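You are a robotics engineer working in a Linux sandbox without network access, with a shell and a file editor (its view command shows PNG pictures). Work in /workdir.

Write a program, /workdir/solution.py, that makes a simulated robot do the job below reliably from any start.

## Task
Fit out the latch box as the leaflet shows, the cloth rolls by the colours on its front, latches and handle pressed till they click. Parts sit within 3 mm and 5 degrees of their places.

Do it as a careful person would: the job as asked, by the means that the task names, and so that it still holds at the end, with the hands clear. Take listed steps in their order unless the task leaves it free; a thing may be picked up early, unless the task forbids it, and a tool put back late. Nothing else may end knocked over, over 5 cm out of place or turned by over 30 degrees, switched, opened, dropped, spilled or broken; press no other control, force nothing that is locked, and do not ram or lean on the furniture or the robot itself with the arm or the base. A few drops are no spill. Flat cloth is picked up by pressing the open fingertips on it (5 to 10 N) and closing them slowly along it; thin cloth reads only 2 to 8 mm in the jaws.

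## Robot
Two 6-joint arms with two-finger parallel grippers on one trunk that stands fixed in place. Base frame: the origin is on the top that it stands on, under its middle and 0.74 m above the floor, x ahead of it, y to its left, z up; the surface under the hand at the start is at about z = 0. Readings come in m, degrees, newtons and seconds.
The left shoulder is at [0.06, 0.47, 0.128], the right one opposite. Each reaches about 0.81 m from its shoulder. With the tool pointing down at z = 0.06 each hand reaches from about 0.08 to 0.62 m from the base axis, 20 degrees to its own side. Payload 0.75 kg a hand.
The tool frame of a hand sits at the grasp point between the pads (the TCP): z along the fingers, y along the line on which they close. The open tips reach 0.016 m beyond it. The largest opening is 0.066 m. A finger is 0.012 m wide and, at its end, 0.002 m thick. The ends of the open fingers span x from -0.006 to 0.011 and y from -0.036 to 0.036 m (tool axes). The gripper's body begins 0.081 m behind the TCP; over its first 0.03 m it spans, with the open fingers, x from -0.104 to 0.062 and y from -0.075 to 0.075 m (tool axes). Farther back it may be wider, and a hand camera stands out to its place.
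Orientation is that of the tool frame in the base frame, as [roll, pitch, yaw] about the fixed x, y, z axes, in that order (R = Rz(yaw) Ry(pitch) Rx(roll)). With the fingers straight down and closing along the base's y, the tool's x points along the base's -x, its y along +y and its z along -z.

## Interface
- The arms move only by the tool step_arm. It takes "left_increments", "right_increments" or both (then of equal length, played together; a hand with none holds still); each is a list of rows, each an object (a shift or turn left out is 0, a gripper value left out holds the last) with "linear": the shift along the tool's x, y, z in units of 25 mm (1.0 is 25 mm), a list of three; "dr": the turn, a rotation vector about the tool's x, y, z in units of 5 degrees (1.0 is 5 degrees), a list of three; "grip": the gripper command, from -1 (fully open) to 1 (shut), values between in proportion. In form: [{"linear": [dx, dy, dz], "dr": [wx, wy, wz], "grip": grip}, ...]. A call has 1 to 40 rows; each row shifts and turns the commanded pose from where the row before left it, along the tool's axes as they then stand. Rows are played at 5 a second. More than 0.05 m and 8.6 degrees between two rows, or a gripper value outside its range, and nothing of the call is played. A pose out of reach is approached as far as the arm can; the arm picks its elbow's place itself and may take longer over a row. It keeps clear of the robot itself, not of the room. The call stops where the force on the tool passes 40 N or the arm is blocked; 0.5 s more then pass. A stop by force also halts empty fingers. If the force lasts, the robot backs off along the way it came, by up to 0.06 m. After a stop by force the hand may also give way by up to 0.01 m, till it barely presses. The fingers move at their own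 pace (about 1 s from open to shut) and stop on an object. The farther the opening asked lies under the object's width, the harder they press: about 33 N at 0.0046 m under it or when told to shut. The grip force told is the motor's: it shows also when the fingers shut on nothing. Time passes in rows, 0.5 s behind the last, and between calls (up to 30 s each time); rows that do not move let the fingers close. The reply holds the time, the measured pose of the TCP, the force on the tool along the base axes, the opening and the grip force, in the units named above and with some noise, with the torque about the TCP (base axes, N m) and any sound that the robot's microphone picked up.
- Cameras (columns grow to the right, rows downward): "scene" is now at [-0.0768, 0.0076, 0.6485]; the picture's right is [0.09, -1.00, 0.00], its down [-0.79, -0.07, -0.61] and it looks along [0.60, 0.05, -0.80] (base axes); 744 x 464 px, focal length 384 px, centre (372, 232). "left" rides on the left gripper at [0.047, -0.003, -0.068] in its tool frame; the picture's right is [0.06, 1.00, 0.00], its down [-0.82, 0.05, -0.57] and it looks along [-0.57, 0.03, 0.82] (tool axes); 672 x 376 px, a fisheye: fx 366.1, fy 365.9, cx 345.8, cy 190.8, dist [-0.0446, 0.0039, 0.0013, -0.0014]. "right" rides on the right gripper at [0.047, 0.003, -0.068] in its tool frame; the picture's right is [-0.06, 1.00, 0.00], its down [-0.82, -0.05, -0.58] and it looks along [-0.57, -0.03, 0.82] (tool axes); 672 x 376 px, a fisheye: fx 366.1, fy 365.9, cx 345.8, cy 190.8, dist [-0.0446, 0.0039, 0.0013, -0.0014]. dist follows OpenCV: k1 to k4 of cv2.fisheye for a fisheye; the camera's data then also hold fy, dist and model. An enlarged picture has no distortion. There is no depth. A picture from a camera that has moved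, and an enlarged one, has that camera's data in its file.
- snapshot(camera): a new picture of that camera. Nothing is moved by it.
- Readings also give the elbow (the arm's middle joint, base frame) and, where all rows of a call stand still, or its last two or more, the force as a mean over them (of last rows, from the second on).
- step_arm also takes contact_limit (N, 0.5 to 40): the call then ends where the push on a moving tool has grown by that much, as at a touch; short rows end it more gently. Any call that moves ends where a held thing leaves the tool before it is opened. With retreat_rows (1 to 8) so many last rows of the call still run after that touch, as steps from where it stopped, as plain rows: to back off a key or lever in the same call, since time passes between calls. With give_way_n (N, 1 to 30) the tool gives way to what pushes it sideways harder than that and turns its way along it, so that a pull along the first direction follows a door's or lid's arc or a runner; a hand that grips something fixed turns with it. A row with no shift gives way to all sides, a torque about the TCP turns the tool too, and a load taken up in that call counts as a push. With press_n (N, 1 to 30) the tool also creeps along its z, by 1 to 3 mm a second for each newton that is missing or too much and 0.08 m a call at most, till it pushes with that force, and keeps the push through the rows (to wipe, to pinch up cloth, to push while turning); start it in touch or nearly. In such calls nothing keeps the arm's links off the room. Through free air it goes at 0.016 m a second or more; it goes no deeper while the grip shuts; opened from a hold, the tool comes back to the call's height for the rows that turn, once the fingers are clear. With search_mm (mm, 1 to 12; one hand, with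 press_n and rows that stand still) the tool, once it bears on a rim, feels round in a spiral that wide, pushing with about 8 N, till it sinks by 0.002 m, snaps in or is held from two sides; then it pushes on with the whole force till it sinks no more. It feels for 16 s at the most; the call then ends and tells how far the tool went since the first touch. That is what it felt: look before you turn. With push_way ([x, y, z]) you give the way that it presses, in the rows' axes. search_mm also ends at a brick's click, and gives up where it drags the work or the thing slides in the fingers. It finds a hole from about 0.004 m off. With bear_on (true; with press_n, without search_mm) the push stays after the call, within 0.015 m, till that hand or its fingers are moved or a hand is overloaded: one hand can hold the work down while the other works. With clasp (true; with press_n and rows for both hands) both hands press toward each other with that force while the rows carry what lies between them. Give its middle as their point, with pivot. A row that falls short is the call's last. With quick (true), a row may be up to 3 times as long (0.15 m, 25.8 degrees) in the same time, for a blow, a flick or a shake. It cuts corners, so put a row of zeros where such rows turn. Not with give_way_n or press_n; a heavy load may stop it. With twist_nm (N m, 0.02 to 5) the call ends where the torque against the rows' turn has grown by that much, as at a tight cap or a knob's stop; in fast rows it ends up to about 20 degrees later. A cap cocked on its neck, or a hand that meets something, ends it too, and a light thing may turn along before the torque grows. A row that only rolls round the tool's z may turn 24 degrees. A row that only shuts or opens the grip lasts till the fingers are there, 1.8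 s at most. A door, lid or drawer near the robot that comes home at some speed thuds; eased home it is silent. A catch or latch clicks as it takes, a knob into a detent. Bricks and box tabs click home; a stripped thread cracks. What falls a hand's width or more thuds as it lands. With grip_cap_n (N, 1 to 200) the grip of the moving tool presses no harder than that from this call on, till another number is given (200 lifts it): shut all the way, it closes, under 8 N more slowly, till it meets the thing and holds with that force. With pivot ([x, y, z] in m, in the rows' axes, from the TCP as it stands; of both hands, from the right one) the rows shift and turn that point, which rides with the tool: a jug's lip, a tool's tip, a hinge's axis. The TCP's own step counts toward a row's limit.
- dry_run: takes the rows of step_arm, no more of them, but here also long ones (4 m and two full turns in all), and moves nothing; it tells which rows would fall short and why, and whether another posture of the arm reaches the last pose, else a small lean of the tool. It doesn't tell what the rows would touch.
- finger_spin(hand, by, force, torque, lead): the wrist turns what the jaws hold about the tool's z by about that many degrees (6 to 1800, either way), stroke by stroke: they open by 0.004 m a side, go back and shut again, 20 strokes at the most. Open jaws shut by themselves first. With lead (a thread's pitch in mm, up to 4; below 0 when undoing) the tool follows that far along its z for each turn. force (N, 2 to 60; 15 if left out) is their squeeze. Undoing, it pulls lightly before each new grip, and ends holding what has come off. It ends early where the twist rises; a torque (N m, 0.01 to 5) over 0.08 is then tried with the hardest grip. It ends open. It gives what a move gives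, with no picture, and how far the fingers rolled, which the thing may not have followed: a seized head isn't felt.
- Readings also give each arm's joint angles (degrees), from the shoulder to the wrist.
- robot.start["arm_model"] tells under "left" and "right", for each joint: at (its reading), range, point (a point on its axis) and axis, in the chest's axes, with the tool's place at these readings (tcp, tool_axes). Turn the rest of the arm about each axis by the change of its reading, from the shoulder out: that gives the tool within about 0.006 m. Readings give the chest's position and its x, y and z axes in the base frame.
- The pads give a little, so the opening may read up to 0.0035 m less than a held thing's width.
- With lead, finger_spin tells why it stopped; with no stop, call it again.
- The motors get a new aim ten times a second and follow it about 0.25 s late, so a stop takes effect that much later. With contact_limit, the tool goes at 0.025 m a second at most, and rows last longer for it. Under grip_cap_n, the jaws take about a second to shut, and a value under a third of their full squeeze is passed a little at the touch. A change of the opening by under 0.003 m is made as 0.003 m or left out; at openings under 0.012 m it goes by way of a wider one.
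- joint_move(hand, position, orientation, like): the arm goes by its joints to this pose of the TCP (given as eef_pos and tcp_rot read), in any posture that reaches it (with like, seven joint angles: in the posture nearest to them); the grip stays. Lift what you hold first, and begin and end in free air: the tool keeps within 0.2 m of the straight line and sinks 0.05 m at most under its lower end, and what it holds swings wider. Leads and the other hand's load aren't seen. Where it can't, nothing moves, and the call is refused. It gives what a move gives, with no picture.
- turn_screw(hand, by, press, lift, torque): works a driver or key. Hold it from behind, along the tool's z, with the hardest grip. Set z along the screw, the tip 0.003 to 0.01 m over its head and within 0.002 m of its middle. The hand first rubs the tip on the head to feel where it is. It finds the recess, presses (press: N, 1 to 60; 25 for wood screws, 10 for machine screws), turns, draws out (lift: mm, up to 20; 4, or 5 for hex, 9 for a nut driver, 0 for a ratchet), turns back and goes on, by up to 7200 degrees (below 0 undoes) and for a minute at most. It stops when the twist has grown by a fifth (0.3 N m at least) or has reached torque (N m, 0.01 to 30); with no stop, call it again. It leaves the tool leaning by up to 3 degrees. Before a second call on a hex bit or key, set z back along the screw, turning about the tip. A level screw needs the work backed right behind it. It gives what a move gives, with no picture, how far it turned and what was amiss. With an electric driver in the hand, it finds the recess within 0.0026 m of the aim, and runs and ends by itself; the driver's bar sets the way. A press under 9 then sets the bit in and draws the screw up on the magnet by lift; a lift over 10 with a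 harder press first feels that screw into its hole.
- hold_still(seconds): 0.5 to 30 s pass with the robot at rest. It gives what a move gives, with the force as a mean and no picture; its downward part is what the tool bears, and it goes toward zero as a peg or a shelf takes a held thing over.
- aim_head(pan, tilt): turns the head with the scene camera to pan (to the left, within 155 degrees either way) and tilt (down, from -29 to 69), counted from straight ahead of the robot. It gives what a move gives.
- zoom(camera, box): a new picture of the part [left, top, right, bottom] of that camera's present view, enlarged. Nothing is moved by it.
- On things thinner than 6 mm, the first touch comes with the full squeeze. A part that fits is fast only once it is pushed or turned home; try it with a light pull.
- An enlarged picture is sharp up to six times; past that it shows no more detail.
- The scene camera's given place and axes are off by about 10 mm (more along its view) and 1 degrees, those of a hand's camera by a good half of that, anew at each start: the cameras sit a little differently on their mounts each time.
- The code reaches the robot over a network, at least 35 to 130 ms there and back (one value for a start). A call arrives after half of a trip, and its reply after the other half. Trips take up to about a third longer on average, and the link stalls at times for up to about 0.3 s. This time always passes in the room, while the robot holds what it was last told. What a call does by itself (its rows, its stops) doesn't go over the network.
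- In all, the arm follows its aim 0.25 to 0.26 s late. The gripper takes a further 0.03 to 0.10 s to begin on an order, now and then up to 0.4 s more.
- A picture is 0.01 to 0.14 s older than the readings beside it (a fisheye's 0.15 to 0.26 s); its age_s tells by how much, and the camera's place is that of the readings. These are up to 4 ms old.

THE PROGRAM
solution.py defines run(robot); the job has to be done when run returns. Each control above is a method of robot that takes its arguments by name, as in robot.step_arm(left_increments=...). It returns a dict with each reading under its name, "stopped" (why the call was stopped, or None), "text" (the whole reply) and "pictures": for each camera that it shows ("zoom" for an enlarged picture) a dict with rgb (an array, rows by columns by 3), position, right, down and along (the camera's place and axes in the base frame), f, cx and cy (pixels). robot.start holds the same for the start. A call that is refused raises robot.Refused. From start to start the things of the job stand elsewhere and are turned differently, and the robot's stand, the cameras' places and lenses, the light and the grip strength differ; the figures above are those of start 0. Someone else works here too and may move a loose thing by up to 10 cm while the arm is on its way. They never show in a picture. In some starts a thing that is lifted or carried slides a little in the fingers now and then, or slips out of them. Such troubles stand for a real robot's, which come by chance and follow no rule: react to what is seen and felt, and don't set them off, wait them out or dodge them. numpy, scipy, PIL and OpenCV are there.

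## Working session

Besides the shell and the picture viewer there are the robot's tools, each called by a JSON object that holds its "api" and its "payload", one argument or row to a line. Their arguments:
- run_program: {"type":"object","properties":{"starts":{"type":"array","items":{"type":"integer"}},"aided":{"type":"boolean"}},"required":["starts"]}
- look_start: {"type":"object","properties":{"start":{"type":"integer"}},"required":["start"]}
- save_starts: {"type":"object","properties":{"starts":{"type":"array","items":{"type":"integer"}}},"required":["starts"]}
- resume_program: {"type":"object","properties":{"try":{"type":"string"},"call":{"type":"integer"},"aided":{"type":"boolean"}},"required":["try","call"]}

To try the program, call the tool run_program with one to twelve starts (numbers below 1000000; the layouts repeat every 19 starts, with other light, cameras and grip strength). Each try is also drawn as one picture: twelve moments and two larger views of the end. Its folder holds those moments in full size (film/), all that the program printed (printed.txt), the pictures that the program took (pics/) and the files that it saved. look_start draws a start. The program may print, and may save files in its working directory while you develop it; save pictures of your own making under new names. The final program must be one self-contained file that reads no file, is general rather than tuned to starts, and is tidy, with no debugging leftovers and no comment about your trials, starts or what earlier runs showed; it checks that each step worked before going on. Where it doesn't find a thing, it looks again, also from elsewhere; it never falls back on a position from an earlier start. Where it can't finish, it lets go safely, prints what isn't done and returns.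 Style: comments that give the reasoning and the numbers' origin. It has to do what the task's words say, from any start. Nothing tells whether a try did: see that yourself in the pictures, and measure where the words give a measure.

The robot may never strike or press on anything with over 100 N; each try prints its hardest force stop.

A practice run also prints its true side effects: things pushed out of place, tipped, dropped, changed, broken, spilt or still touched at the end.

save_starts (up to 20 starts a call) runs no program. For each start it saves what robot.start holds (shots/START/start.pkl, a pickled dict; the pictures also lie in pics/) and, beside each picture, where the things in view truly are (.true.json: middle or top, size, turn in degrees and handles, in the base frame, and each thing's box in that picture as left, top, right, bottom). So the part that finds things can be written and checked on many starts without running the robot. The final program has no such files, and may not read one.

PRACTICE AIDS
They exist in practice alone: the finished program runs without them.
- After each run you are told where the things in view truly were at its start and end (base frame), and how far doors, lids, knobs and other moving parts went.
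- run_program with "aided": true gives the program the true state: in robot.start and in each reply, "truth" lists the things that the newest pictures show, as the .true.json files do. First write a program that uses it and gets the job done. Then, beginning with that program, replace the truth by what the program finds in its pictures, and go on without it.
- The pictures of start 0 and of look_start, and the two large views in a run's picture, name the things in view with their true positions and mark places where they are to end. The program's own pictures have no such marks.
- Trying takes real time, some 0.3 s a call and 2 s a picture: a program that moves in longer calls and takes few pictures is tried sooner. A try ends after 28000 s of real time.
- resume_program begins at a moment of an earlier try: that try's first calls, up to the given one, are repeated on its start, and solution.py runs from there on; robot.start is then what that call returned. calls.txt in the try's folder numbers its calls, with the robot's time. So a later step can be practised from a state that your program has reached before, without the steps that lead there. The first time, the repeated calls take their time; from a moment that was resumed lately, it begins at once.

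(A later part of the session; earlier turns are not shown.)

```bash
cd /workdir; cat src/3_vision.py
```

```text
# --------------------------------------------------------------------------------------- vision

@dataclass(eq=False)
class Body:
    """A shape at a pose. One with a doubt (the covariance of its twist) is moved by a fit."""
    shape: Shape
    pose: np.ndarray
    doubt: np.ndarray = None
    carrier: "Body" = None  # the body that it rides on
    seen: int = 0           # how many of its edge points the last fit looked for,
    match: float = 0.0      # and the share of them that it found

    def placed(self):
        return self.shape.placed(self.pose)


class View:
    """One picture, with its camera's pose and lens."""

    def __init__(self, picture):
        self.image = cv2.GaussianBlur(picture["rgb"].astype(np.float32), (0, 0), 0.7)
        self.size = np.array(self.image.shape[1::-1])
        self.focal = np.array([picture["f"], picture.get("fy", picture["f"])])
        self.centre = np.array([picture["cx"], picture["cy"]]) - 0.5
        self.fisheye = picture.get("dist") if picture.get("model") == "fisheye" else None
        axes = Rotation.from_matrix(np.c_[picture["right"], picture["down"], picture["along"]])
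        self.pose = frame(axes.as_matrix(), np.array(picture["position"]) * 1000)
        self.carrier = None
        self.robot = Shape()  # as it stood at the time, in the camera's axes
        self._edge_maps = {}

    def project(self, points):
        local = carry(inverse(self.pose), points)
        flat = local[..., :2] / np.maximum(local[..., 2:], 1.0)
        if self.fisheye is not None:
            radius = np.maximum(np.linalg.norm(flat, axis=-1, keepdims=True), 1e-9)
            angle = np.arctan(radius)
            flat = flat * angle * np.polyval([*self.fisheye[::-1], 1], angle ** 2) / radius
        return self.centre + self.focal * flat

    def shows(self, pixels, margin=3):
        return ((pixels > margin) & (pixels < self.size - 1 - margin)).all(-1)

    def hidden(self, points, shape):
        """Which points lie behind the robot or one of the shape's opaque solids."""
        eye, to_camera = self.pose[:3, 3], inverse(self.pose)
        shape = shape.solids() + self.robot.placed(self.pose)
        corners, local = carry(to_camera, shape.corners), carry(to_camera, points)
        flat, boxes = local[:, :2] / local[:, 2:], corners[..., :2] / np.maximum(corners[..., 2:], 1e-3)
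        covers = ((flat[:, None] > boxes.min(1)) & (flat[:, None] < boxes.max(1))).all(2)
        point, body = np.nonzero(covers & shape.opaque & (corners[..., 2].max(1) > 0))
        planes = shape.planes[body]
        # The solids shrink by 0.2 mm, so that they do not hide their own edges.
        height = planes[..., :3] @ eye + planes[..., 3] + 0.2
        slope = np.einsum("nkc,nc->nk", planes[..., :3], points[point] - eye) + 1e-9
        enter = np.where(slope < 0, -height / slope, 0).max(1)
        leave = np.where(slope > 0, -height / slope, 1).min(1)
        return np.isin(np.arange(len(points)), point[enter < np.minimum(leave, 1)])

    def edge_points(self, shape, screen, gap=5):
        """Points `gap` pixels apart on the visible edges, their directions and their weights."""
        a, b, first, second = shape.edges.transpose(1, 0, 2)
        sight = self.pose[:3, 3] - (a + b) / 2
        first, second = (sight * first).sum(1), (sight * second).sum(1)
        keep = np.where(shape.smooth, first * second < 0, np.maximum(first, second) > 0)
        keep &= -sight @ self.pose[:3, 2] > 15
        a, b, weight = a[keep], b[keep], shape.weight[keep]
        start, end = self.project(a), self.project(b)
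        length = np.linalg.norm(end - start, axis=1) * (self.shows(start) | self.shows(end))
        run = np.r_[0, np.cumsum(length)]
        marks = np.arange(gap / 2, run[-1], gap)
        k = np.searchsorted(run, marks) - 1
        points = a[k] + (b - a)[k] * ((marks - run[k]) / length[k])[:, None]
        keep = self.shows(self.project(points))
        keep[keep] = ~self.hidden(points[keep], screen)
        return points[keep], unit(b - a)[k[keep]], weight[k[keep]]

    def across(self, points, directions):
        """The pixels of edge points, and the unit normals of the edges there."""
        pixels = self.project(points)
        along = unit(self.project(points + 0.1 * directions) - pixels)
        return pixels, along[:, ::-1] * [-1, 1]

    def motion(self, points, pivot):
        """How the points' pixels move with a twist about the pivot (n x 2 x 6)."""
        shift = np.stack([self.project(points + step) - self.project(points - step)
                          for step in 0.05 * np.eye(3)], 2) / 0.1
        return np.concatenate([shift, np.cross((points - pivot)[:, None], shift)], 2)

    def nearest_edges(self, pixels, normals, reach):
        """For each point, the offset of the likeliest edge along its normal, and a weight."""
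        steps = np.arange(-reach - 1, reach + 1.01, 0.5)
        profile = 0
        for aside in (-2, 0, 2):
            spot = pixels + aside * normals[:, ::-1] * [1, -1]
            spot = (spot[:, None] + normals[:, None] * steps[:, None]).astype(np.float32)
            profile += cv2.remap(self.image, spot[..., 0], spot[..., 1], cv2.INTER_CUBIC,
                                 borderMode=cv2.BORDER_REPLICATE) / 3
        # Contrast is taken relative to the brightness; under some 4 % a pixel it may be grain.
        contrast = np.linalg.norm(profile[:, 2:] - profile[:, :-2], axis=2)
        contrast /= profile.mean((1, 2))[:, None] + 20
        left, middle, right, steps = contrast[:, :-2], contrast[:, 1:-1], contrast[:, 2:], steps[2:-2]
        merit = middle ** 2.25 / (middle ** 2 + 0.035 ** 2) * np.exp(-0.5 * (steps / (0.6 * reach)) ** 2)
        merit *= (middle >= left) & (middle > right)
        best = np.arange(len(pixels)), merit.argmax(1)
        left, middle, right = left[best], middle[best], right[best]
        offset = steps[best[1]] + 0.25 * (left - right) / np.minimum(left - 2 * middle + right, -1e-9)
        return np.clip(offset, -reach, reach), (merit[best] > 0) * middle ** 2 / (middle ** 2 + 0.05 ** 2)

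    def edge_strength(self, pixels, normals, scale):
        """How clearly an edge of that direction passes within about `scale` pixels (0 to 1)."""
        if scale not in self._edge_maps:
            small = cv2.resize(self.image, None, fx=1 / scale, fy=1 / scale, interpolation=cv2.INTER_AREA)
            dx, dy = (cv2.Sobel(np.log(small + 20), cv2.CV_32F, *d, scale=1 / 8) for d in ((1, 0), (0, 1)))
            xx, xy, yy = (dx * dx).sum(2), (dx * dy).sum(2), (dy * dy).sum(2)
            slope, angle = np.sqrt(xx + yy) + 1e-6, 0.5 * np.arctan2(2 * xy, xx - yy)
            ridge = slope / (slope + 0.05) * (slope / cv2.dilate(slope, np.ones((3, 3)))) ** 2
            maps = [cv2.GaussianBlur(ridge * np.cos(angle - np.float32(k * np.pi / 8)) ** 8, (0, 0), 1.0)
                    for k in range(8)]
            self._edge_maps[scale] = np.pad(2 * np.array(maps), ((0, 0), (1, 1), (1, 1)))
        maps = self._edge_maps[scale]
        way = np.rint(np.arctan2(normals[:, 1], normals[:, 0]) * 8 / np.pi).astype(int) % 8
        cell = ((pixels + 0.5) / scale + 1).astype(np.int32)
        return maps[way, np.clip(cell[..., 1], 0, maps.shape[1] - 1), np.clip(cell[..., 0], 0, maps.shape[2] - 1)]

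    def colours(self, points):
        """The logarithms of the colours at those of the points that are in the picture."""
        pixels = self.project(points)
        pixels = np.rint(pixels[self.shows(pixels)]).astype(int)
        return np.log(self.image[pixels[:, 1], pixels[:, 0]] + 5)


def square_root(covariance):
    values, vectors = np.linalg.eigh(covariance)
    return vectors * np.sqrt(np.maximum(values, 0))


class Fit:
    """Moves the doubtful bodies, and the cameras on them, till their edges lie on the pictures'."""

    PIXEL = 1.5  # an edge point's error; taken large, since neighbours err together

    def __init__(self, views, bodies):
        self.views, self.bodies = views, bodies
        self.free = [body for body in bodies if body.doubt is not None]
        self.prior = [body.pose for body in self.free]
        self.roots = [square_root(body.doubt) for body in self.free]
        self.sample()
        for k in range(len(self.free)):
            # A wide search is repeated, as the edges' motion is linear only nearby.
            width = 1.0
            while self.search(k, width) > 12:
                width *= 0.4
        for reach in (5, 4, 3, 2, 2):
            self.refine(reach)

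    def sample(self):
        """Chooses the edge points to look for, in their bodies' own frames."""
        shapes = [body.placed() for body in self.bodies]
        screen = join(shape.solids() for shape in shapes)
        self.marks = []
        for view, (body, shape) in itertools.product(self.views, zip(self.bodies, shapes)):
            points, directions, weight = view.edge_points(shape, screen)
            if len(points):
                self.marks.append((view, body, carry(inverse(body.pose), points),
                                   directions @ body.pose[:3, :3], weight))

    @staticmethod
    def rides(thing, body):
        return thing is not None and (thing is body or Fit.rides(thing.carrier, body))

    def observe(self):
        """Per view and body: pixels, normals, weights, and the motion per standard deviation."""
        for view, body, points, directions, weight in self.marks:
            points = carry(body.pose, points)
            pixels, normals = view.across(points, directions @ body.pose[:3, :3].T)
            motion = np.zeros((len(points), 2, len(self.free), 6))
            for k, mover in enumerate(self.free):
                sign = self.rides(body, mover) - self.rides(view, mover)
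                if sign:
                    motion[:, :, k] = sign * view.motion(points, mover.pose[:3, 3]) @ self.roots[k]
            yield view, body, pixels, normals, weight, motion

    def move(self, k, deviations):
        mover = self.free[k]
        pivot = at(*mover.pose[:3, 3])
        change = twisted(pivot, self.roots[k] @ deviations) @ inverse(pivot)
        for thing in self.bodies + self.views:
            if self.rides(thing, mover):
                thing.pose = change @ thing.pose
        # A carried body's expected pose goes along with its carrier.
        self.prior = [change @ pose if self.rides(body.carrier, mover) else pose
                      for body, pose in zip(self.free, self.prior)]

    def search(self, k, width, tries=1200):
        """Finds one body by a random search from coarse to fine. Gives its span in pixels."""
        def span(motion):
            return np.sqrt((motion ** 2).sum() / len(motion))

        # Edges that a body still to be found would move by much are no help.
        groups = [(view, pixels, normals, weight, motion[:, :, k] * width)
                  for view, _, pixels, normals, weight, motion in self.observe()
                  if motion[:, :, k].any() and span(motion[:, :, k + 1:]) < 8]
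        count = sum(len(group[1]) for group in groups)
        if count < 15:
            return 0
        groups = [(view, *(a[::count // 300 + 1] for a in arrays)) for view, *arrays in groups]
        motion = np.concatenate([group[4] for group in groups])
        if span(motion) < 3:
            return 0
        stiffness = np.einsum("nij,nik->jk", motion, motion) / len(motion)
        total = sum(group[3].sum() for group in groups)
        random = np.random.default_rng(0)
        guesses = np.r_[np.zeros((1, 6)), random.standard_normal((2 * tries, 6))]
        for scale in [s for s in (8, 8, 4, 4, 2, 2, 2) if s <= max(2, span(motion) / 1.5)]:
            score = -0.002 * (guesses ** 2).sum(1)
            for view, pixels, normals, weight, moves in groups:
                shifted = pixels + (guesses @ moves.reshape(-1, 6).T).reshape(len(guesses), -1, 2)
                score += view.edge_strength(shifted, normals, scale) @ weight / total
            best = guesses[np.argsort(-score)[:tries // 25]]
            scatter = np.linalg.cholesky(np.linalg.inv(stiffness * 3 / scale ** 2 + 4 * np.eye(6)))
            guesses = np.r_[best, np.repeat(best, 24, 0) + random.standard_normal((24 * len(best), 6)) @ scatter.T]
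        self.move(k, best[0] * width)
        self.sample()
        return span(motion)

    def refine(self, reach):
        """One round of robust least squares on the edges within `reach` pixels."""
        size = 6 * len(self.free)
        rows, offsets, weights, strengths, owners = [np.zeros((0, size))], [[]], [[]], [[]], []
        for view, body, pixels, normals, weight, motion in self.observe():
            offset, strength = view.nearest_edges(pixels, normals, reach)
            rows.append(np.einsum("ni,nikj->nkj", normals, motion).reshape(len(pixels), size))
            offsets.append(offset)
            weights.append(weight)
            strengths.append(strength)
            owners += [self.bodies.index(body)] * len(pixels)
        rows, offsets, weights, strengths = map(np.concatenate, (rows, offsets, weights, strengths))
        gone = np.concatenate([np.linalg.lstsq(root, twist(prior, body.pose), rcond=1e-6)[0]
                               for root, prior, body in zip(self.roots, self.prior, self.free)])
        step = np.zeros(size)
        for _ in range(4):
            trust = weights * strengths / (1 + ((offsets - rows @ step) * 4 / reach) ** 2) / self.PIXEL ** 2
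            covariance = np.linalg.inv(rows.T @ (rows * trust[:, None]) + np.eye(size))
            step = covariance @ (rows.T @ (trust * offsets) - gone)
        for k, (body, root) in enumerate(zip(self.free, self.roots)):
            own = slice(6 * k, 6 * k + 6)
            self.move(k, step[own])
            body.doubt = root @ covariance[own, own] @ root.T
        found = (np.abs(offsets - rows @ step) < 1) & (strengths > 0.3)
        for k, body in enumerate(self.bodies):
            own = np.equal(owners, k)
            body.seen = int(own.sum())
            body.match = (weights * found)[own].sum() / max(weights[own].sum(), 1e-9)


def outline_score(view, shape, offsets, scale, points=120):
    """How well the shape's edges, shifted by each of the offsets, lie on edges of the picture."""
    spots, directions, weight = view.edge_points(shape, shape, gap=2 * scale)
    if len(spots) < 8:
        return np.zeros(len(offsets))
    some = slice(None, None, len(spots) // points + 1)
    normals = view.across(spots[some], directions[some])[1]
    strength = view.edge_strength(view.project(spots[some] + offsets[:, None]), normals, scale)
    return strength @ weight[some] / weight[some].sum()
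```

```bash
cd /workdir; cat src/4_arm.py
```

```text
# ------------------------------------------------------------------------------------- the arms
# The gripper's outline was measured in side views, in tool axes. The fingers are wedges whose
# inner faces meet at the tips, so they grip near the tips.

PAD = at(2.2, 0, 8)     # the middle of the gripping faces
DOWN = at(pitch=180)    # fingers down, the hand's camera towards -x
OPEN = 66.0
PALM = join([cuboid(-30, 26, -75, 75, -111, -81, 10), cuboid(-45, 24, -26, 26, -160, -100, 12),
             cuboid(-126, -45, -24, 24, -141, -95, 12), cuboid(-36, 32, -26, 26, -230, -160, 15)])
CAMERA_CASE = cuboid(-10, 10, -10, 10, -24, -2, 6)  # in the camera's own axes
FINGER = (solid(grid((-3, 7.3), (0, 2), [16]) + grid((-17, 17.5), [4.2], [-25])
                + grid((-11, 15), [22], [-25]), 4)
          + solid(grid((-17, 17.5), [4.2], [-25]) + grid((-11, 15), [22], [-25])
                  + grid((-27, 30), (6, 29), [-48]) + grid((-20, 23), (6, 30), [-81]), 7))
# The three edges of a finger that its hand's camera sees against the background.
FINGER_EDGES = lines([(a, b, (0.5, 0, -0.8), (0.5, 0, -0.8)) for a, b in (
    ((7.3, 0.1, 16), (-2.9, -0.1, 15.4)), ((-2.9, -0.1, 15.4), (-24.9, 6.1, -45)),
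    ((7.3, 0.1, 16), (12.5, 13.8, -12)))])


def both_fingers(shape, opening):
    left = at(y=opening / 2)
    return shape.placed(left) + shape.placed(np.diag([1.0, -1, 1, 1]) @ left)


def tilt(tool):
    """The fingers' angle from straight down, in degrees."""
    return np.arccos(np.clip(-tool[2, 2], -1, 1)) / DEG


def bar(a, b, half_width):
    """A square bar from point a to point b."""
    axes = np.linalg.svd((b - a)[None])[2]
    return solid([end + half_width * (i * axes[1] + j * axes[2])
                  for end, i, j in grid((a, b), (-1, 1), (-1, 1))])


class Link:
    """Calls the robot, and keeps its latest readings and a count of the clicks it has heard."""

    def __init__(self, robot):
        self.robot, self.readings, self.clicks = robot, robot.start, 0

    def call(self, control, **arguments):
        try:
            reply = getattr(self.robot, control)(**arguments)
        except self.robot.Refused as refusal:
            raise Setback(f"the robot refused a call: {refusal}") from refusal
        for line in reply["text"].splitlines():
            if line.startswith("heard"):
                self.clicks += line.count("snap") + line.count("click")
        return reply

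    def move(self, control, **arguments):
        self.readings = self.call(control, **arguments)
        return self.readings

    def snapshot(self, camera):
        return View(self.call("snapshot", camera=camera)["pictures"][camera])

    def zoom(self, box):
        return View(self.call("zoom", camera="scene", box=box)["pictures"]["zoom"])


class Friction:
    """Learns how far each joint's command must lead the joint: a sag, and a band either way."""

    def __init__(self):
        # Per joint, in degrees: the sag, its growth with gravity's lever, and the same two for
        # the band. The first guesses are leads read off free moves.
        self.values = np.array([(0, 0.25, 0, 0, 0, 0), (0, 1.05, 0.38, 0.3, 0.3, 0),
                                (0.18, 0.37, 0.3, 0.2, 0.25, 0.28), (0, 0.5, 0.3, 0, 0, 0)]).T * DEG
        self.covariance = np.tile(np.diag(np.array([0.2, 0.15, 0.1, 0.06]) * DEG) ** 2, (6, 1, 1))

    @staticmethod
    def terms(levers, push):
        return np.c_[np.ones(6), levers, push, push * np.abs(levers)]

    def lead(self, levers, push):
        return (self.values * self.terms(levers, push)).sum(1)

    def learn(self, levers, push, shortfall, travel):
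        """A Kalman step per joint; one that was not sliding tells little. The sag drifts with travel."""
        self.covariance += np.diag(np.array([0.1, 0, 0.04, 0]) * DEG) ** 2 * min(0.12 + travel, 1)
        for k, terms in enumerate(self.terms(levers, push)):
            gain = self.covariance[k] @ terms
            gain /= terms @ gain + ((0.11 if abs(push[k]) == 1 else 0.3) * DEG) ** 2
            self.values[k] += gain * np.clip(shortfall[k], -0.6 * DEG, 0.6 * DEG)
            self.covariance[k] -= np.outer(gain, terms @ self.covariance[k])


class Arm:
    """One arm, moved by the true pose of its tool.

    Its angles are: the waist's heading, the upper arm's angle from upright, the elbow's bend, and
    the wrist's roll, pitch and roll. What the readings are off by is kept in a Kalman filter:
    the base's shift (3), each joint's offset (6) and its give under gravity (6), and a twist of
    the tool for all that holds only nearby (6).
    """

    # Some degrees inside the joints' ranges; the elbow keeps a bend, as the arm is weak without.
    LOW = np.array([-170, -70, 24, -150, 12, -168]) * DEG
    HIGH = np.array([170, 78, 158, 150, 121, 168]) * DEG
    NEARBY = doubt(0.6, 0.15)
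    # N m per radian, from the force that is read when a lead presses the tool on something.
    STIFFNESS = np.array([90, 180, 260, 27, 60, 27])

    def __init__(self, link, name):
        self.link, self.name = link, name
        model = link.readings["arm_model"][name]
        chest = np.array(link.readings["chest position"])
        points = (np.array([*model["point"], model["tcp"]]) + chest) * 1000
        self.shoulder = points[1]
        self.lengths = np.linalg.norm(np.diff(points[[1, 3, 5, 7]], axis=0), axis=1)
        self.base = np.eye(4)
        self.errors = np.zeros(21)
        self.covariance = block_diag(np.diag([10.0, 10, 3]) ** 2, np.eye(6) * (2.2 * DEG) ** 2,
                                     np.eye(6) * (0.8 * DEG) ** 2, self.NEARBY)
        self.friction = Friction()
        self.mount = None       # the hand's camera in tool axes
        self.load = None        # the part in the fingers,
        self.grip = None        # its pose in tool axes,
        self.width = 0.0        # and its width between the pads
        self.command = self.read_pose()

    def chain(self, angles):
        """The tool's pose in the base frame, the joints' axes and a point on each."""
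        axes, points, rotation, point = [], [], np.eye(3), self.shoulder
        upper, fore, hand = self.lengths
        for angle, axis, length in zip(angles, (2, 1, 1, 2, 1, 2), (0, upper, fore, 0, hand, 0)):
            axes.append(rotation[:, axis])
            points.append(point)
            rotation = rotation @ turn(np.eye(3)[axis] * angle)
            point = point + rotation[:, 2] * length
        return frame(rotation, point), np.array(axes), np.array(points)

    def unchain(self, pose):
        """The angles, elbow up, for a pose in the base frame; out of reach, the elbow is straight."""
        upper, fore, hand = self.lengths
        x, y, z = pose[:3, 3] - pose[:3, 2] * hand - self.shoulder
        heading = np.arctan2(y, x)
        bend = np.arccos(np.clip((x * x + y * y + z * z - upper ** 2 - fore ** 2) / (2 * upper * fore), -1, 1))
        lean = np.arctan2(np.hypot(x, y), z) - np.arctan2(fore * np.sin(bend), upper + fore * np.cos(bend))
        wrist = (turn([0, 0, heading]) @ turn([0, lean + bend, 0])).T @ pose[:3, :3]
        return np.array([heading, lean, bend, np.arctan2(wrist[1, 2], wrist[0, 2]),
                         np.arccos(np.clip(wrist[2, 2], -1, 1)), np.arctan2(wrist[2, 1], -wrist[2, 0])])

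    def levers(self, angles):
        """Gravity's lever on each joint for a mass in the gripper's body, in forearm lengths."""
        pose, axes, points = self.chain(angles)
        arm = carry(pose, (0, 0, -110)) - points
        return (axes[:, 0] * arm[:, 1] - axes[:, 1] * arm[:, 0]) / self.lengths[1]

    def offsets(self, angles):
        return self.errors[3:9] + self.errors[9:15] * self.levers(angles)

    def pose_of(self, angles):
        """Where the tool truly is at these readings."""
        pose = at(*self.errors[:3]) @ self.base @ self.chain(angles + self.offsets(angles))[0]
        return twisted(pose, self.errors[15:])

    def angles_for(self, pose):
        """The readings at which the tool truly has this pose."""
        true = self.unchain(inverse(at(*self.errors[:3]) @ self.base) @ twisted(pose, -self.errors[15:]))
        return true - self.offsets(true - self.offsets(true))

    def allows(self, angles):
        return (angles > self.LOW).all() and (angles < self.HIGH).all()

    def effort(self, pose):
        """A cost for a straight elbow, a rolled wrist and a tilted tool; infinite out of reach.

        As the elbow straightens, its friction reads as a force that nears the robot's stop at 40 N.
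        """
        angles = self.angles_for(pose)
        if not self.allows(angles):
            return np.inf
        _, _, bend, forearm_roll, _, tool_roll = angles / DEG
        return ((max(58 - bend, 0) / 10) ** 2 + (forearm_roll / 80) ** 2 + (tool_roll / 130) ** 2
                + (tilt(pose) / 34) ** 2)

    def read_pose(self):
        roll, pitch, yaw = self.link.readings[self.name + "_tcp_rot"]
        return at(*np.array(self.link.readings[self.name + "_eef_pos"]) * 1000, yaw, pitch, roll)

    @property
    def angles(self):
        return self.unchain(self.read_pose())

    @property
    def pose(self):
        return self.pose_of(self.angles)

    @property
    def opening(self):
        return self.link.readings[self.name + "_opening"] * 1000

    def holds(self):
        """The pads give, so the opening reads up to 3.5 mm less than the width, or 1.2 at a divider."""
        return self.load is not None and max(self.width - 5, 0.8) < self.opening < self.width + 2.5

    def gripper(self, opening):
        case = Shape() if self.mount is None else CAMERA_CASE.placed(self.mount)
        return PALM + case + both_fingers(FINGER, opening)

    def foot(self):
        """The arm's base and shoulder."""
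        x, y, _ = carry(self.base, self.shoulder) + self.errors[:3]
        return (cylinder(x, y, 110, 0, 25) + cylinder(x, y, 70, 25, 165)).solids()

    def limbs(self):
        angles = self.angles
        points = carry(self.base, self.chain(angles + self.offsets(angles))[2]) + self.errors[:3]
        return self.foot() + bar(points[1], points[2], 38) + bar(points[2], points[4], 38)

    def motion(self, angles, point=(0, 0, 0)):
        """The twist of the tool about one of its points per radian of each joint (6 x 6)."""
        pose, axes, points = self.chain(angles + self.offsets(angles))
        rotation = self.base[:3, :3]
        return np.r_[rotation @ np.cross(axes, carry(pose, point) - points).T, rotation @ axes.T]

    def sensitivity(self):
        """How the tool's twist depends on the filter's state."""
        joints = self.motion(self.angles)
        return np.c_[np.eye(6, 3), joints, joints * self.levers(self.angles), np.eye(6)]

    def hand(self):
        """The gripper as a body for a fit."""
        effect = self.sensitivity()
        return Body(Shape(), self.pose, effect @ self.covariance @ effect.T)

    def learn(self, hand):
        """Takes over what a fit has found out about the gripper's pose."""
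        effect = self.sensitivity()
        before = effect @ self.covariance @ effect.T
        gain = self.covariance @ effect.T @ np.linalg.inv(before)
        self.covariance -= gain @ (before - hand.doubt) @ gain.T
        for _ in range(2):
            self.errors += gain @ twist(self.pose, hand.pose)

    def forget(self, distance):
        """What held only nearby fades over some 100 mm of travel."""
        keep = np.r_[np.ones(15), np.full(6, np.exp(-(distance + 3) / 100))]
        self.errors *= keep
        self.covariance *= np.outer(keep, keep)
        self.covariance[15:, 15:] += self.NEARBY * (1 - keep[-1] ** 2)

    def rows_to(self, commands):
        rows, last = [], self.command
        for command in commands:
            # A row may span 50 mm and 8.6 degrees.
            by = twist(last, command)
            count = int(max(np.linalg.norm(by[:3]) / 48, np.linalg.norm(by[3:]) / (8.3 * DEG))) + 1
            for _ in range(count):
                axes = last[:3, :3].T
                last = twisted(last, by / count)
                rows.append(({"linear": (axes @ by[:3] / count / 25).tolist(),
                              "dr": (axes @ by[3:] / count / (5 * DEG)).tolist()}, last))
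        return rows

    def play(self, rows):
        """Plays (row, command after it) pairs."""
        for first in range(0, len(rows), 40):
            batch = rows[first:first + 40]
            reply = self.link.move("step_arm", **{self.name + "_increments": [row for row, _ in batch]})
            self.command = batch[-1][1]
            if reply["stopped"] or "out of reach" in reply["text"]:
                self.command = self.read_pose()  # the robot does the same
                raise Setback(reply["stopped"] or "a pose was out of reach")

    def drive(self, path, free=True, force=0.0):
        """Moves the joints through angles, one set a row, and lets them come to rest.

        A joint slides only once its command leads by the friction's band. So a moving joint is
        pushed by the band, still for two rows while it catches up, and is then left without a
        push. `free` says that nothing touches the tool. A `force` (N) that presses the pads down
        builds up on the way and stays till the next move.
        """
        began, path = self.pose, np.array([self.angles, *path])
        commands, pushes = [], []
        for k in range(1, len(path) + 3):
            angles = path[min(k, len(path) - 1)]
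            levers = self.levers(angles)
            pushes.append(np.clip((angles - path[max(k - 3, 0)]) / (0.08 * DEG), -1, 1))
            torques = -force * min(k / (len(path) - 1), 1) * self.motion(angles, PAD[:3, 3])[2] / 1000
            lead = self.friction.lead(levers, pushes[-1]) + torques / self.STIFFNESS
            commands.append(self.chain(angles + lead)[0])
        self.play(self.rows_to(commands))
        if free:
            self.friction.learn(levers, pushes[-3], path[-1] - self.angles, np.abs(path[-1] - path[0]).max())
        self.forget(np.dot(apart(began, self.pose), (1, 3)))

    def follow(self, poses, **options):
        self.drive([self.angles_for(pose) for pose in poses], **options)

    def glide(self, goal, step=8.0, **options):
        """A straight move at no more than `step` mm a row."""
        start = self.pose
        count = int(np.max(np.divide(apart(start, goal), (step, 3)))) + 1
        self.follow([twisted(start, twist(start, goal) * k / count) for k in range(1, count + 1)], **options)

    def trace(self, point, shifts, **options):
        """Moves a point (tool axes) by the three big joints; the wrist moves in jerks of 0.4 degrees."""
        angles = self.angles
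        changes = np.linalg.solve(self.motion(angles, point)[:3, :3], shifts.T).T
        self.drive(angles + np.pad(changes, ((0, 0), (0, 3))), **options)

    def nudge(self, point, shift, **options):
        self.trace(point, np.linspace(0 * shift, shift, int(np.linalg.norm(shift) / 2) + 3)[1:], **options)

    def feel(self, point, shift, radius):
        """Shifts a point that bears on a rim, and circles it as it sinks so that it finds the hole."""
        share = np.linspace(0, 1, 21)[1:, None]
        circling = radius * np.sin(np.pi * share) * np.sin(4 * np.pi * share + [0, np.pi / 2, 0]) * [1, 1, 0]
        self.trace(point, shift * np.minimum(share * [6, 6, 2], 1) + circling, free=False)

    def settle(self, goal, point, within):
        """Brings a point (tool axes) to within so many mm, sideways, of where the goal puts it."""
        for _ in range(6):
            shift = carry(goal, point) - carry(self.pose, point)
            if np.greater(apart(self.pose, goal), (5, 1.1)).any():
                self.glide(goal)
            elif np.linalg.norm(shift * [1, 1, 0.4]) > within:
                self.nudge(point, shift)
            else:
                return

    def sweep(self, start, goal, straight=True):
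        """Poses from start to goal, eased in and out: as the joints swing, or on a straight line."""
        first, last = self.angles_for(start), self.angles_for(goal)
        count = int(1.3 * max(apart(start, goal)[0] / 22, np.abs(last - first).max() / (7 * DEG))) + 1
        shares = np.arange(1, count) / count
        shares -= 0.1 * np.sin(2 * np.pi * shares)
        poses = [self.pose_of(first + share * (last - first)) for share in shares]
        if straight:
            for pose, share in zip(poses, shares):
                pose[:3, 3] = (1 - share) * start[:3, 3] + share * goal[:3, 3]
        return poses + [goal]

    def set_opening(self, opening):
        """Opens or shuts the fingers; at 0 they press with their full force."""
        self.play([({"grip": float(np.clip(1 - 2 * opening / OPEN, -1, 1))}, self.command)])

    def parked(self):
        """The tool's pose in the base frame beside the board, out of the scene camera's way."""
        side = np.sign(self.shoulder[1])
        return at(*(self.shoulder + [170, 70 * side, 150]), yaw=22 * side) @ DOWN

    def is_parked(self):
        return apart(self.pose, self.base @ self.parked())[0] < 60

    def go_to_park(self):
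        """A move by the joints, which also leaves the commanded pose exactly known."""
        self.command = self.parked()
        angles = Rotation.from_matrix(self.command[:3, :3]).as_euler("xyz", degrees=True)
        self.link.move("joint_move", hand=self.name, position=(self.command[:3, 3] / 1000).tolist(),
                       orientation=angles.tolist())

    def find_mount(self):
        """Places the hand's camera by the fingers' edges, seen at two openings."""
        camera = None
        for opening in (OPEN, 30):
            self.set_opening(opening)
            view = self.link.snapshot(self.name)
            if camera is None:
                camera = Body(Shape(), inverse(self.read_pose()) @ view.pose, doubt(7, 0.5))
            view.pose, view.carrier = camera.pose, camera
            fingers = Body(both_fingers(FINGER_EDGES, self.opening), np.eye(4))
            Fit([view], [camera, fingers])
            if fingers.match < 0.7:
                raise Setback(f"the {self.name} camera does not show its fingers clearly")
        self.mount = camera.pose
```

```bash
cd /workdir; cat src/5_eyes.py
```

```text
# ---------------------------------------------------------------------------- finding the things

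# Sureness is the share of a part's edges times the share of its paint that the pictures show.
LIKELY, CERTAIN = 0.5, 0.72


@dataclass(eq=False)
class Part(Body):
    kind: Kind = None
    paint: int = LIGHT
    sureness: float = 0.0
    fitted: bool = False
    askew: bool = False  # it rests tilted, propped on something

    @property
    def agreement(self):
        """How well its edges lay on the pictures' in the last fit: about 0.9 at its true pose."""
        return self.match / self.kind.clarity

    def doubt_about(self, pivot, shift, degrees):
        """A doubt of its pose, from that along and about the axes of another frame."""
        lever = np.eye(6)
        lever[:3, 3:] = np.cross(pivot[:3, 3] - self.pose[:3, 3], np.eye(3)).T
        return lever @ doubt(shift, degrees, pivot) @ lever.T

    def adrift(self, shift, degrees):
        return self.doubt_about(at(*carry(self.pose, self.kind.middle)), shift, degrees)

    def resting(self, shift, degrees):
        """The doubt of a part at rest. On a level floor it can only slide and turn."""
        if self.askew:
            return self.adrift(shift, degrees)
        turns = 0 if self.kind.round and self.pose[2, 2] > 0.9 else degrees
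        return self.adrift([shift, shift, 0], [0, 0, turns])

    @property
    def convincing(self):
        """The sureness that ends a hunt. A small dark part's outline fits fairly well in several poses."""
        return 0.88 if self.paint == DARK else CERTAIN

    def overlaps(self, shape):
        return clearance(carry(self.pose, self.shape.skin), shape, 1) < -1.5


class Scene:
    """What is where: the kit, the loose parts and the robot, kept true by the cameras."""

    # The logarithm of the board's colour under white light, measured against the white table.
    WOOD_TINT = np.log([0.83, 0.68, 0.43])
    # The board in thirds with a margin: each enlarged so, a millimetre is more than a pixel.
    TILES = [grid((-110, 270), (y - 175, y + 175), (0, 60)) for y in (-310, 0, 310)]
    # Where a loose part may be: on the board, or on the table within some 100 mm of it.
    FLOOR = np.array([(x, y, floor_at(x, y)) for x in range(-160, 300, 4) for y in range(-540, 541, 4)], float)

    def __init__(self, link, arms):
        self.link, self.arms = link, arms
        self.board, self.box = Body(BOARD, np.eye(4)), Body(BOX, np.eye(4))
        self.parts = []
        self.whole = None       # a full picture of the scene camera, at its true pose
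        self.correction = None  # from that camera's given pose to its true one
        self.paints = None
        self.changed = False    # whether the last look missed a loose part where it should be

    def find_kit(self):
        """Finds the board in the scene camera, and then that camera's true pose from the kit."""
        kit = BOARD + BOX
        offsets = np.array(grid(np.arange(120, 400, 8.0), np.arange(-280, 281, 8.0), [0]))
        for pan in (0, 15, -15):
            self.link.move("aim_head", pan=pan, tilt=56)
            self.link.move("hold_still", seconds=0.5)
            view = self.whole = self.link.snapshot("scene")
            given, middle = view.pose, offsets.mean(0)
            yaws = np.arange(-20, 21, 2.0)
            scores = np.array([outline_score(view, kit.placed(at(*middle, yaw)), offsets - middle, 4, 250)
                               for yaw in yaws])
            yaw, offset = np.unravel_index(scores.argmax(), scores.shape)
            view.pose = inverse(at(*offsets[offset], yaws[yaw])) @ given
            view.carrier = Body(Shape(), view.pose, doubt(15, 1.5))
            Fit([view], [view.carrier, self.board, self.box])
            if self.board.match > 0.4:
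                break
        else:
            raise Stuck("the board with the box was not found")
        self.correction = view.pose @ inverse(given)
        # The robot stands level on the same table, which leaves only its place and heading open.
        heading = np.arctan2(self.correction[1, 0], self.correction[0, 0]) / DEG
        for arm in self.arms:
            arm.base = at(*view.pose[:2, 3], yaw=heading) @ at(*-given[:2, 3])

    def refine_kit(self, views):
        """Places the scene camera again, from enlarged pictures with the parts in the way known."""
        camera = Body(Shape(), self.whole.pose, doubt(2, 0.2))
        for view in views:
            view.carrier = camera
        self.box.doubt = doubt([0.7, 0.7, 0], np.array([0, 0, 0.3]))
        Fit(views, [camera, self.box, self.board, self.backdrop()])
        self.correction = camera.pose @ inverse(self.whole.pose) @ self.correction
        self.whole.pose = camera.pose

    def close_up(self, points):
        """An enlarged picture of the scene camera that holds these points, as far as it sees them."""
        pixels, size = self.whole.project(points), self.whole.size
        extent = size * np.clip((np.ptp(pixels, axis=0) / size).max(), 1 / 6, 1)
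        low = np.clip((pixels.min(0) + pixels.max(0) - extent) / 2, 0, size - extent)
        view = self.link.zoom(np.r_[low, low + extent].astype(int).tolist())
        return self.posed(view, self.correction @ view.pose)

    def posed(self, view, pose):
        robot = join(arm.limbs() + arm.gripper(arm.opening).placed(arm.pose) for arm in self.arms)
        view.pose, view.robot = pose, replace(robot, skin=robot.skin[:0]).placed(inverse(pose))
        return view

    def pictures(self, arm, points=None):
        """New pictures of the hand's camera and, where points are given, of the scene camera."""
        views = [self.posed(self.link.snapshot(arm.name), arm.pose @ arm.mount)]
        return views if points is None else views + [self.close_up(points)]

    def backdrop(self, but=()):
        """The parts, save some of them, as one body that only hides."""
        shapes = [part.placed().solids() for part in self.parts if part.pose is not None and part not in but]
        return Body(join(shapes), np.eye(4))

    def surroundings(self, *parts):
        """The kit without these parts, as a body that only hides."""
        return Body(self.backdrop(but=parts).shape + (BOARD + self.box.placed()).solids(), np.eye(4))

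    def obstacles(self, arm, but):
        other = next(a for a in self.arms if a is not arm)
        mast = cylinder(*self.whole.pose[:2, 3], 65, 0, 700)  # under the scene camera
        return (self.surroundings(but).shape + TABLE + LEAFLET + mast + arm.foot() + other.foot()).solids()

    def wood(self, view):
        """The board's colour in this picture. Colours are compared relative to it."""
        points = np.array(grid(np.arange(-65, 250, 10.0), np.arange(-430, 431, 10.0), [BOARD_TOP]))
        colours = view.colours(points[(points - view.pose[:3, 3]) @ view.pose[:3, 2] > 20])
        warm = colours[:, 0] - colours[:, 2]
        return np.median(colours[warm >= np.percentile(warm, 40)], 0)

    def read_front(self, view):
        """Reads the five colours on the box's front, in the order of COLUMNS."""
        patches = [np.median(view.colours(grid([-HALF_WIDTH], np.arange(y - 12, y + 13, 3), (48, 51, 54))), 0)
                   for y in COLUMNS]
        # White parts take on about a third of the board's tint from the light that it throws back.
        self.paints = np.array([*(patches - self.wood(view)), np.zeros(3), -0.55 * self.WOOD_TINT])

    def paint_map(self, view):
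        """Each pixel's nearest paint by hue and saturation; grey is light or dark."""
        colour = np.log(cv2.GaussianBlur(view.image, (0, 0), 1) + 5) - self.wood(view).astype(np.float32)
        brightness = colour.mean(2)
        tints = (self.paints - self.paints.mean(1, keepdims=True)).astype(np.float32)
        paint = ((tints ** 2).sum(1) - 2 * colour @ tints.T).argmin(2)
        # The latches and the handle are about half as bright as the board, and a little blue.
        grey = (paint == LIGHT) | (np.ptp(colour + self.WOOD_TINT, axis=2) < 0.4)
        paint[grey & (brightness < -0.38)] = DARK
        return paint

    @staticmethod
    def painted(view, paint_map, paint, points):
        pixels = view.project(points)
        column, row = np.moveaxis(np.clip(np.rint(pixels), 0, view.size - 1).astype(int), -1, 0)
        return (paint_map[row, column] == paint) & view.shows(pixels)

    def candidates(self, part, rest, view, paint_map):
        """Likely poses of the part in a picture: first by its paint, then by its outline."""
        spots = self.FLOOR + [0, 0, carry(rest, part.kind.spots[0])[2]]
        keep = self.painted(view, paint_map, part.paint, spots)
        keep[keep] = ~view.hidden(spots[keep], self.surroundings(part).shape)
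        if part.paint == DARK:
            # The robot and the gaps beside the table are dark too, but wider than any part.
            ring = spots[keep, None] + np.pad(circle(0, 0, 45, 12), ((0, 0), (0, 1)))
            keep[keep] = (self.painted(view, paint_map, DARK, ring) | ~view.shows(view.project(ring))).mean(1) < 0.45
        places = self.FLOOR[keep]
        upright, found = rest[2, 2] > 0.9, []
        for yaw in [0] if upright and part.kind.round else range(0, 180 if upright else 360, 6):
            pose = at(yaw=yaw) @ rest
            pose[:2, 3] -= carry(pose, part.kind.spots[0])[:2]
            share = self.painted(view, paint_map, part.paint, places[:, None] + carry(pose, part.kind.spots))
            likely, share = places[share.mean(1) > 0.55], share.mean(1)[share.mean(1) > 0.55]
            # Within a cell of 100 mm the part looks much the same.
            cells = likely[:, :2] // 100 @ [100, 1]
            for cell in np.unique(cells):
                group = likely[cells == cell]
                score = share[cells == cell] * outline_score(
                    view, part.shape.placed(at(*group[0]) @ pose), group - group[0], 3, 60)
                found += [(score[k], at(*group[k]) @ pose) for k in np.argsort(-score)[:20]]
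        return found

    def measure(self, part, views, maps, shift, degrees):
        """Fits a resting part to the pictures near its pose, and notes how sure that is."""
        part.doubt, part.carrier = part.resting(shift, degrees), None
        backdrop = self.surroundings(part)
        Fit(views, [part, backdrop])
        spots, shown, right = carry(part.pose, part.kind.spots), 0, 0
        for view, paint_map in zip(views, maps):
            visible = view.shows(view.project(spots)) & ~view.hidden(spots, backdrop.shape)
            shown += visible.sum()
            right += self.painted(view, paint_map, part.paint, spots[visible]).sum()
        part.sureness = min(part.agreement, 1) * min(right / max(shown, 3) / 0.7, 1) * min(part.seen / 20, 1)

    def prop_up(self, part, views, maps):
        """Fits a part at any tilt. Its distance from the camera follows from its touching something."""
        supports = self.surroundings(*self.loose()).shape + TABLE
        for shift, degrees in ((3, 10), (1.5, 4)):
            self.measure(part, views, maps, shift, degrees)
            ray, skin = unit(part.pose[:3, 3] - views[0].pose[:3, 3]), carry(part.pose, part.shape.skin)
            way = next((way for way in range(-40, 40) if clearance(skin + way * ray, supports, 1) < 0), 0)
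            part.pose = at(*way * ray) @ part.pose
        self.measure(part, views, maps, 0.3, 1)

    def hunt(self, part, rests, askew, views, maps):
        """Searches the pictures all over for a likelier pose of the part than the one it has."""
        found = [item for rest in rests for view, paint_map in zip(views, maps)
                 for item in self.candidates(part, rest, view, paint_map)]
        taken = [carry(other.pose, other.kind.spots[0])
                 for other in self.parts if other is not part and other.pose is not None]
        feet = join(arm.foot() for arm in self.arms)
        tried, best = [], (part.sureness, part.pose, part.askew)
        for _, pose in sorted(found, key=lambda item: -item[0]):
            if len(tried) == 6 or best[0] > part.convincing:
                break
            if (any(np.linalg.norm(carry(pose, part.kind.spots[0]) - spot) < 18 for spot in taken)
                    or any(np.less(apart(pose, other), 10).all() for other in tried)
                    or clearance(pose[None, :3, 3] + [0, 0, 10], feet) < 15):
                continue
            tried.append(pose)
            part.pose, part.askew = pose, askew
            if askew:
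                self.prop_up(part, views, maps)
            else:
                self.measure(part, views, maps, 2.5, 3)
            if part.sureness > max(best[0] + 0.03, LIKELY) and not part.overlaps(self.surroundings(part).shape):
                best = (part.sureness, part.pose, askew)
        part.sureness, part.pose, part.askew = best

    def loose(self):
        return [part for part in self.parts if not part.fitted]

    def lids(self):
        """The lid, if it is on the box."""
        return [part for part in self.parts if part.kind is LID and part.fitted]

    def survey(self, views, parts):
        """Checks these parts where they are believed to be, and hunts those that are not there."""
        maps, unsure = [self.paint_map(view) for view in views], []
        for part in parts:
            before, part.sureness = (part.pose, part.sureness), 0
            if part.pose is not None:
                self.measure(part, views, maps, 1.5, 2)
                if part.seen < 20:
                    part.pose, part.sureness = before  # it is hidden here, which says nothing new
            if part.sureness < CERTAIN:
                unsure.append(part)
        for part in unsure:
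            if part.sureness < LIKELY:
                part.pose = None
        # Standing is tried twice before lying: the parts found first explain what they hide.
        for rest in (0, 0, -1):
            for part in unsure:
                if part.sureness < part.convincing:
                    self.hunt(part, [part.kind.rests[rest]], False, views, maps)
        for part in unsure:
            if part.sureness < part.convincing:
                self.hunt(part, part.kind.propped(), True, views, maps)

    def take_stock(self):
        """The first look at the kit. The parts that have stands are looked for there first."""
        views = [self.close_up(tile) for tile in self.TILES]
        self.read_front(views[1])
        stock = [*((kind, LIGHT, pose) for kind in (LONG, SHORT) for pose in kind.stands),
                 *((ROLL, paint, None) for paint in range(len(COLUMNS)) for _ in ROWS), (LID, LIGHT, LID_STAND),
                 *((kind, DARK, pose) for kind in (HANDLE, LATCH) for pose in kind.stands)]
        self.parts = [Part(kind.shape, pose, kind=kind, paint=paint) for kind, paint, pose in stock]
        self.refine_kit(views)
        self.survey(views, self.parts)
        self.refine_kit(views)

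    def look(self, arm, views, parts=()):
        """Fits the hand, the box and these parts (whose doubts are set) to the pictures.

        Gives whether the kit itself was recognised; only then the arm learns from the fit.
        """
        hand = views[0].carrier = arm.hand()
        for part in parts:
            part.carrier = hand if part is arm.load else None
        # The box may have a little play between the board's stops.
        self.box.doubt = doubt([0.2, 0.2, 0], np.array([0, 0, 0.08]))
        box_before = self.box.pose
        # The box's own edges are faint and come in pairs, so the dividers in it are a great help.
        known = [part for part in self.parts if part.pose is not None and part not in parts
                 and (not part.fitted or part.kind in (LONG, SHORT) and not self.lids())]
        landmarks = [self.box, self.board, *(Body(part.shape, part.pose) for part in known)]
        Fit(views, [hand, *landmarks, *parts, self.backdrop(but=[*parts, *known])])
        seen = sum(body.seen for body in landmarks)
        recognised = seen > 100 and sum(body.seen * body.match for body in landmarks) > 0.42 * seen
        self.changed = recognised and any(body.seen > 60 and body.match < 0.2 and not part.fitted
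                                          for part, body in zip(known, landmarks[2:]))
        if recognised:
            arm.learn(hand)
        else:
            self.box.pose = box_before
        # What counts for the next move is where the parts are as seen from the hand.
        for thing in (*parts, views[0]):
            thing.pose, thing.carrier = arm.pose @ inverse(hand.pose) @ thing.pose, None
        return recognised



    def sight(self, arm, views, part, doubts):
        """Finds a part by the first doubt, or by a wider one if that explains the pictures clearly better."""
        part.doubt = doubts[0]
        lids = [lid for lid in self.lids() if lid is not part]
        for lid in lids:
            lid.doubt = lid.resting(0.3, 0.1)
        self.look(arm, views, [part, *lids])
        for wider in doubts[1:]:
            trial = Body(part.shape, part.pose, wider)
            Fit(views, [trial, self.surroundings(part)])
            if trial.match > part.match + 0.08 and trial.seen > 0.7 * part.seen:
                part.pose, part.match = trial.pose, trial.match
            if part.agreement > 0.75:
                break
```

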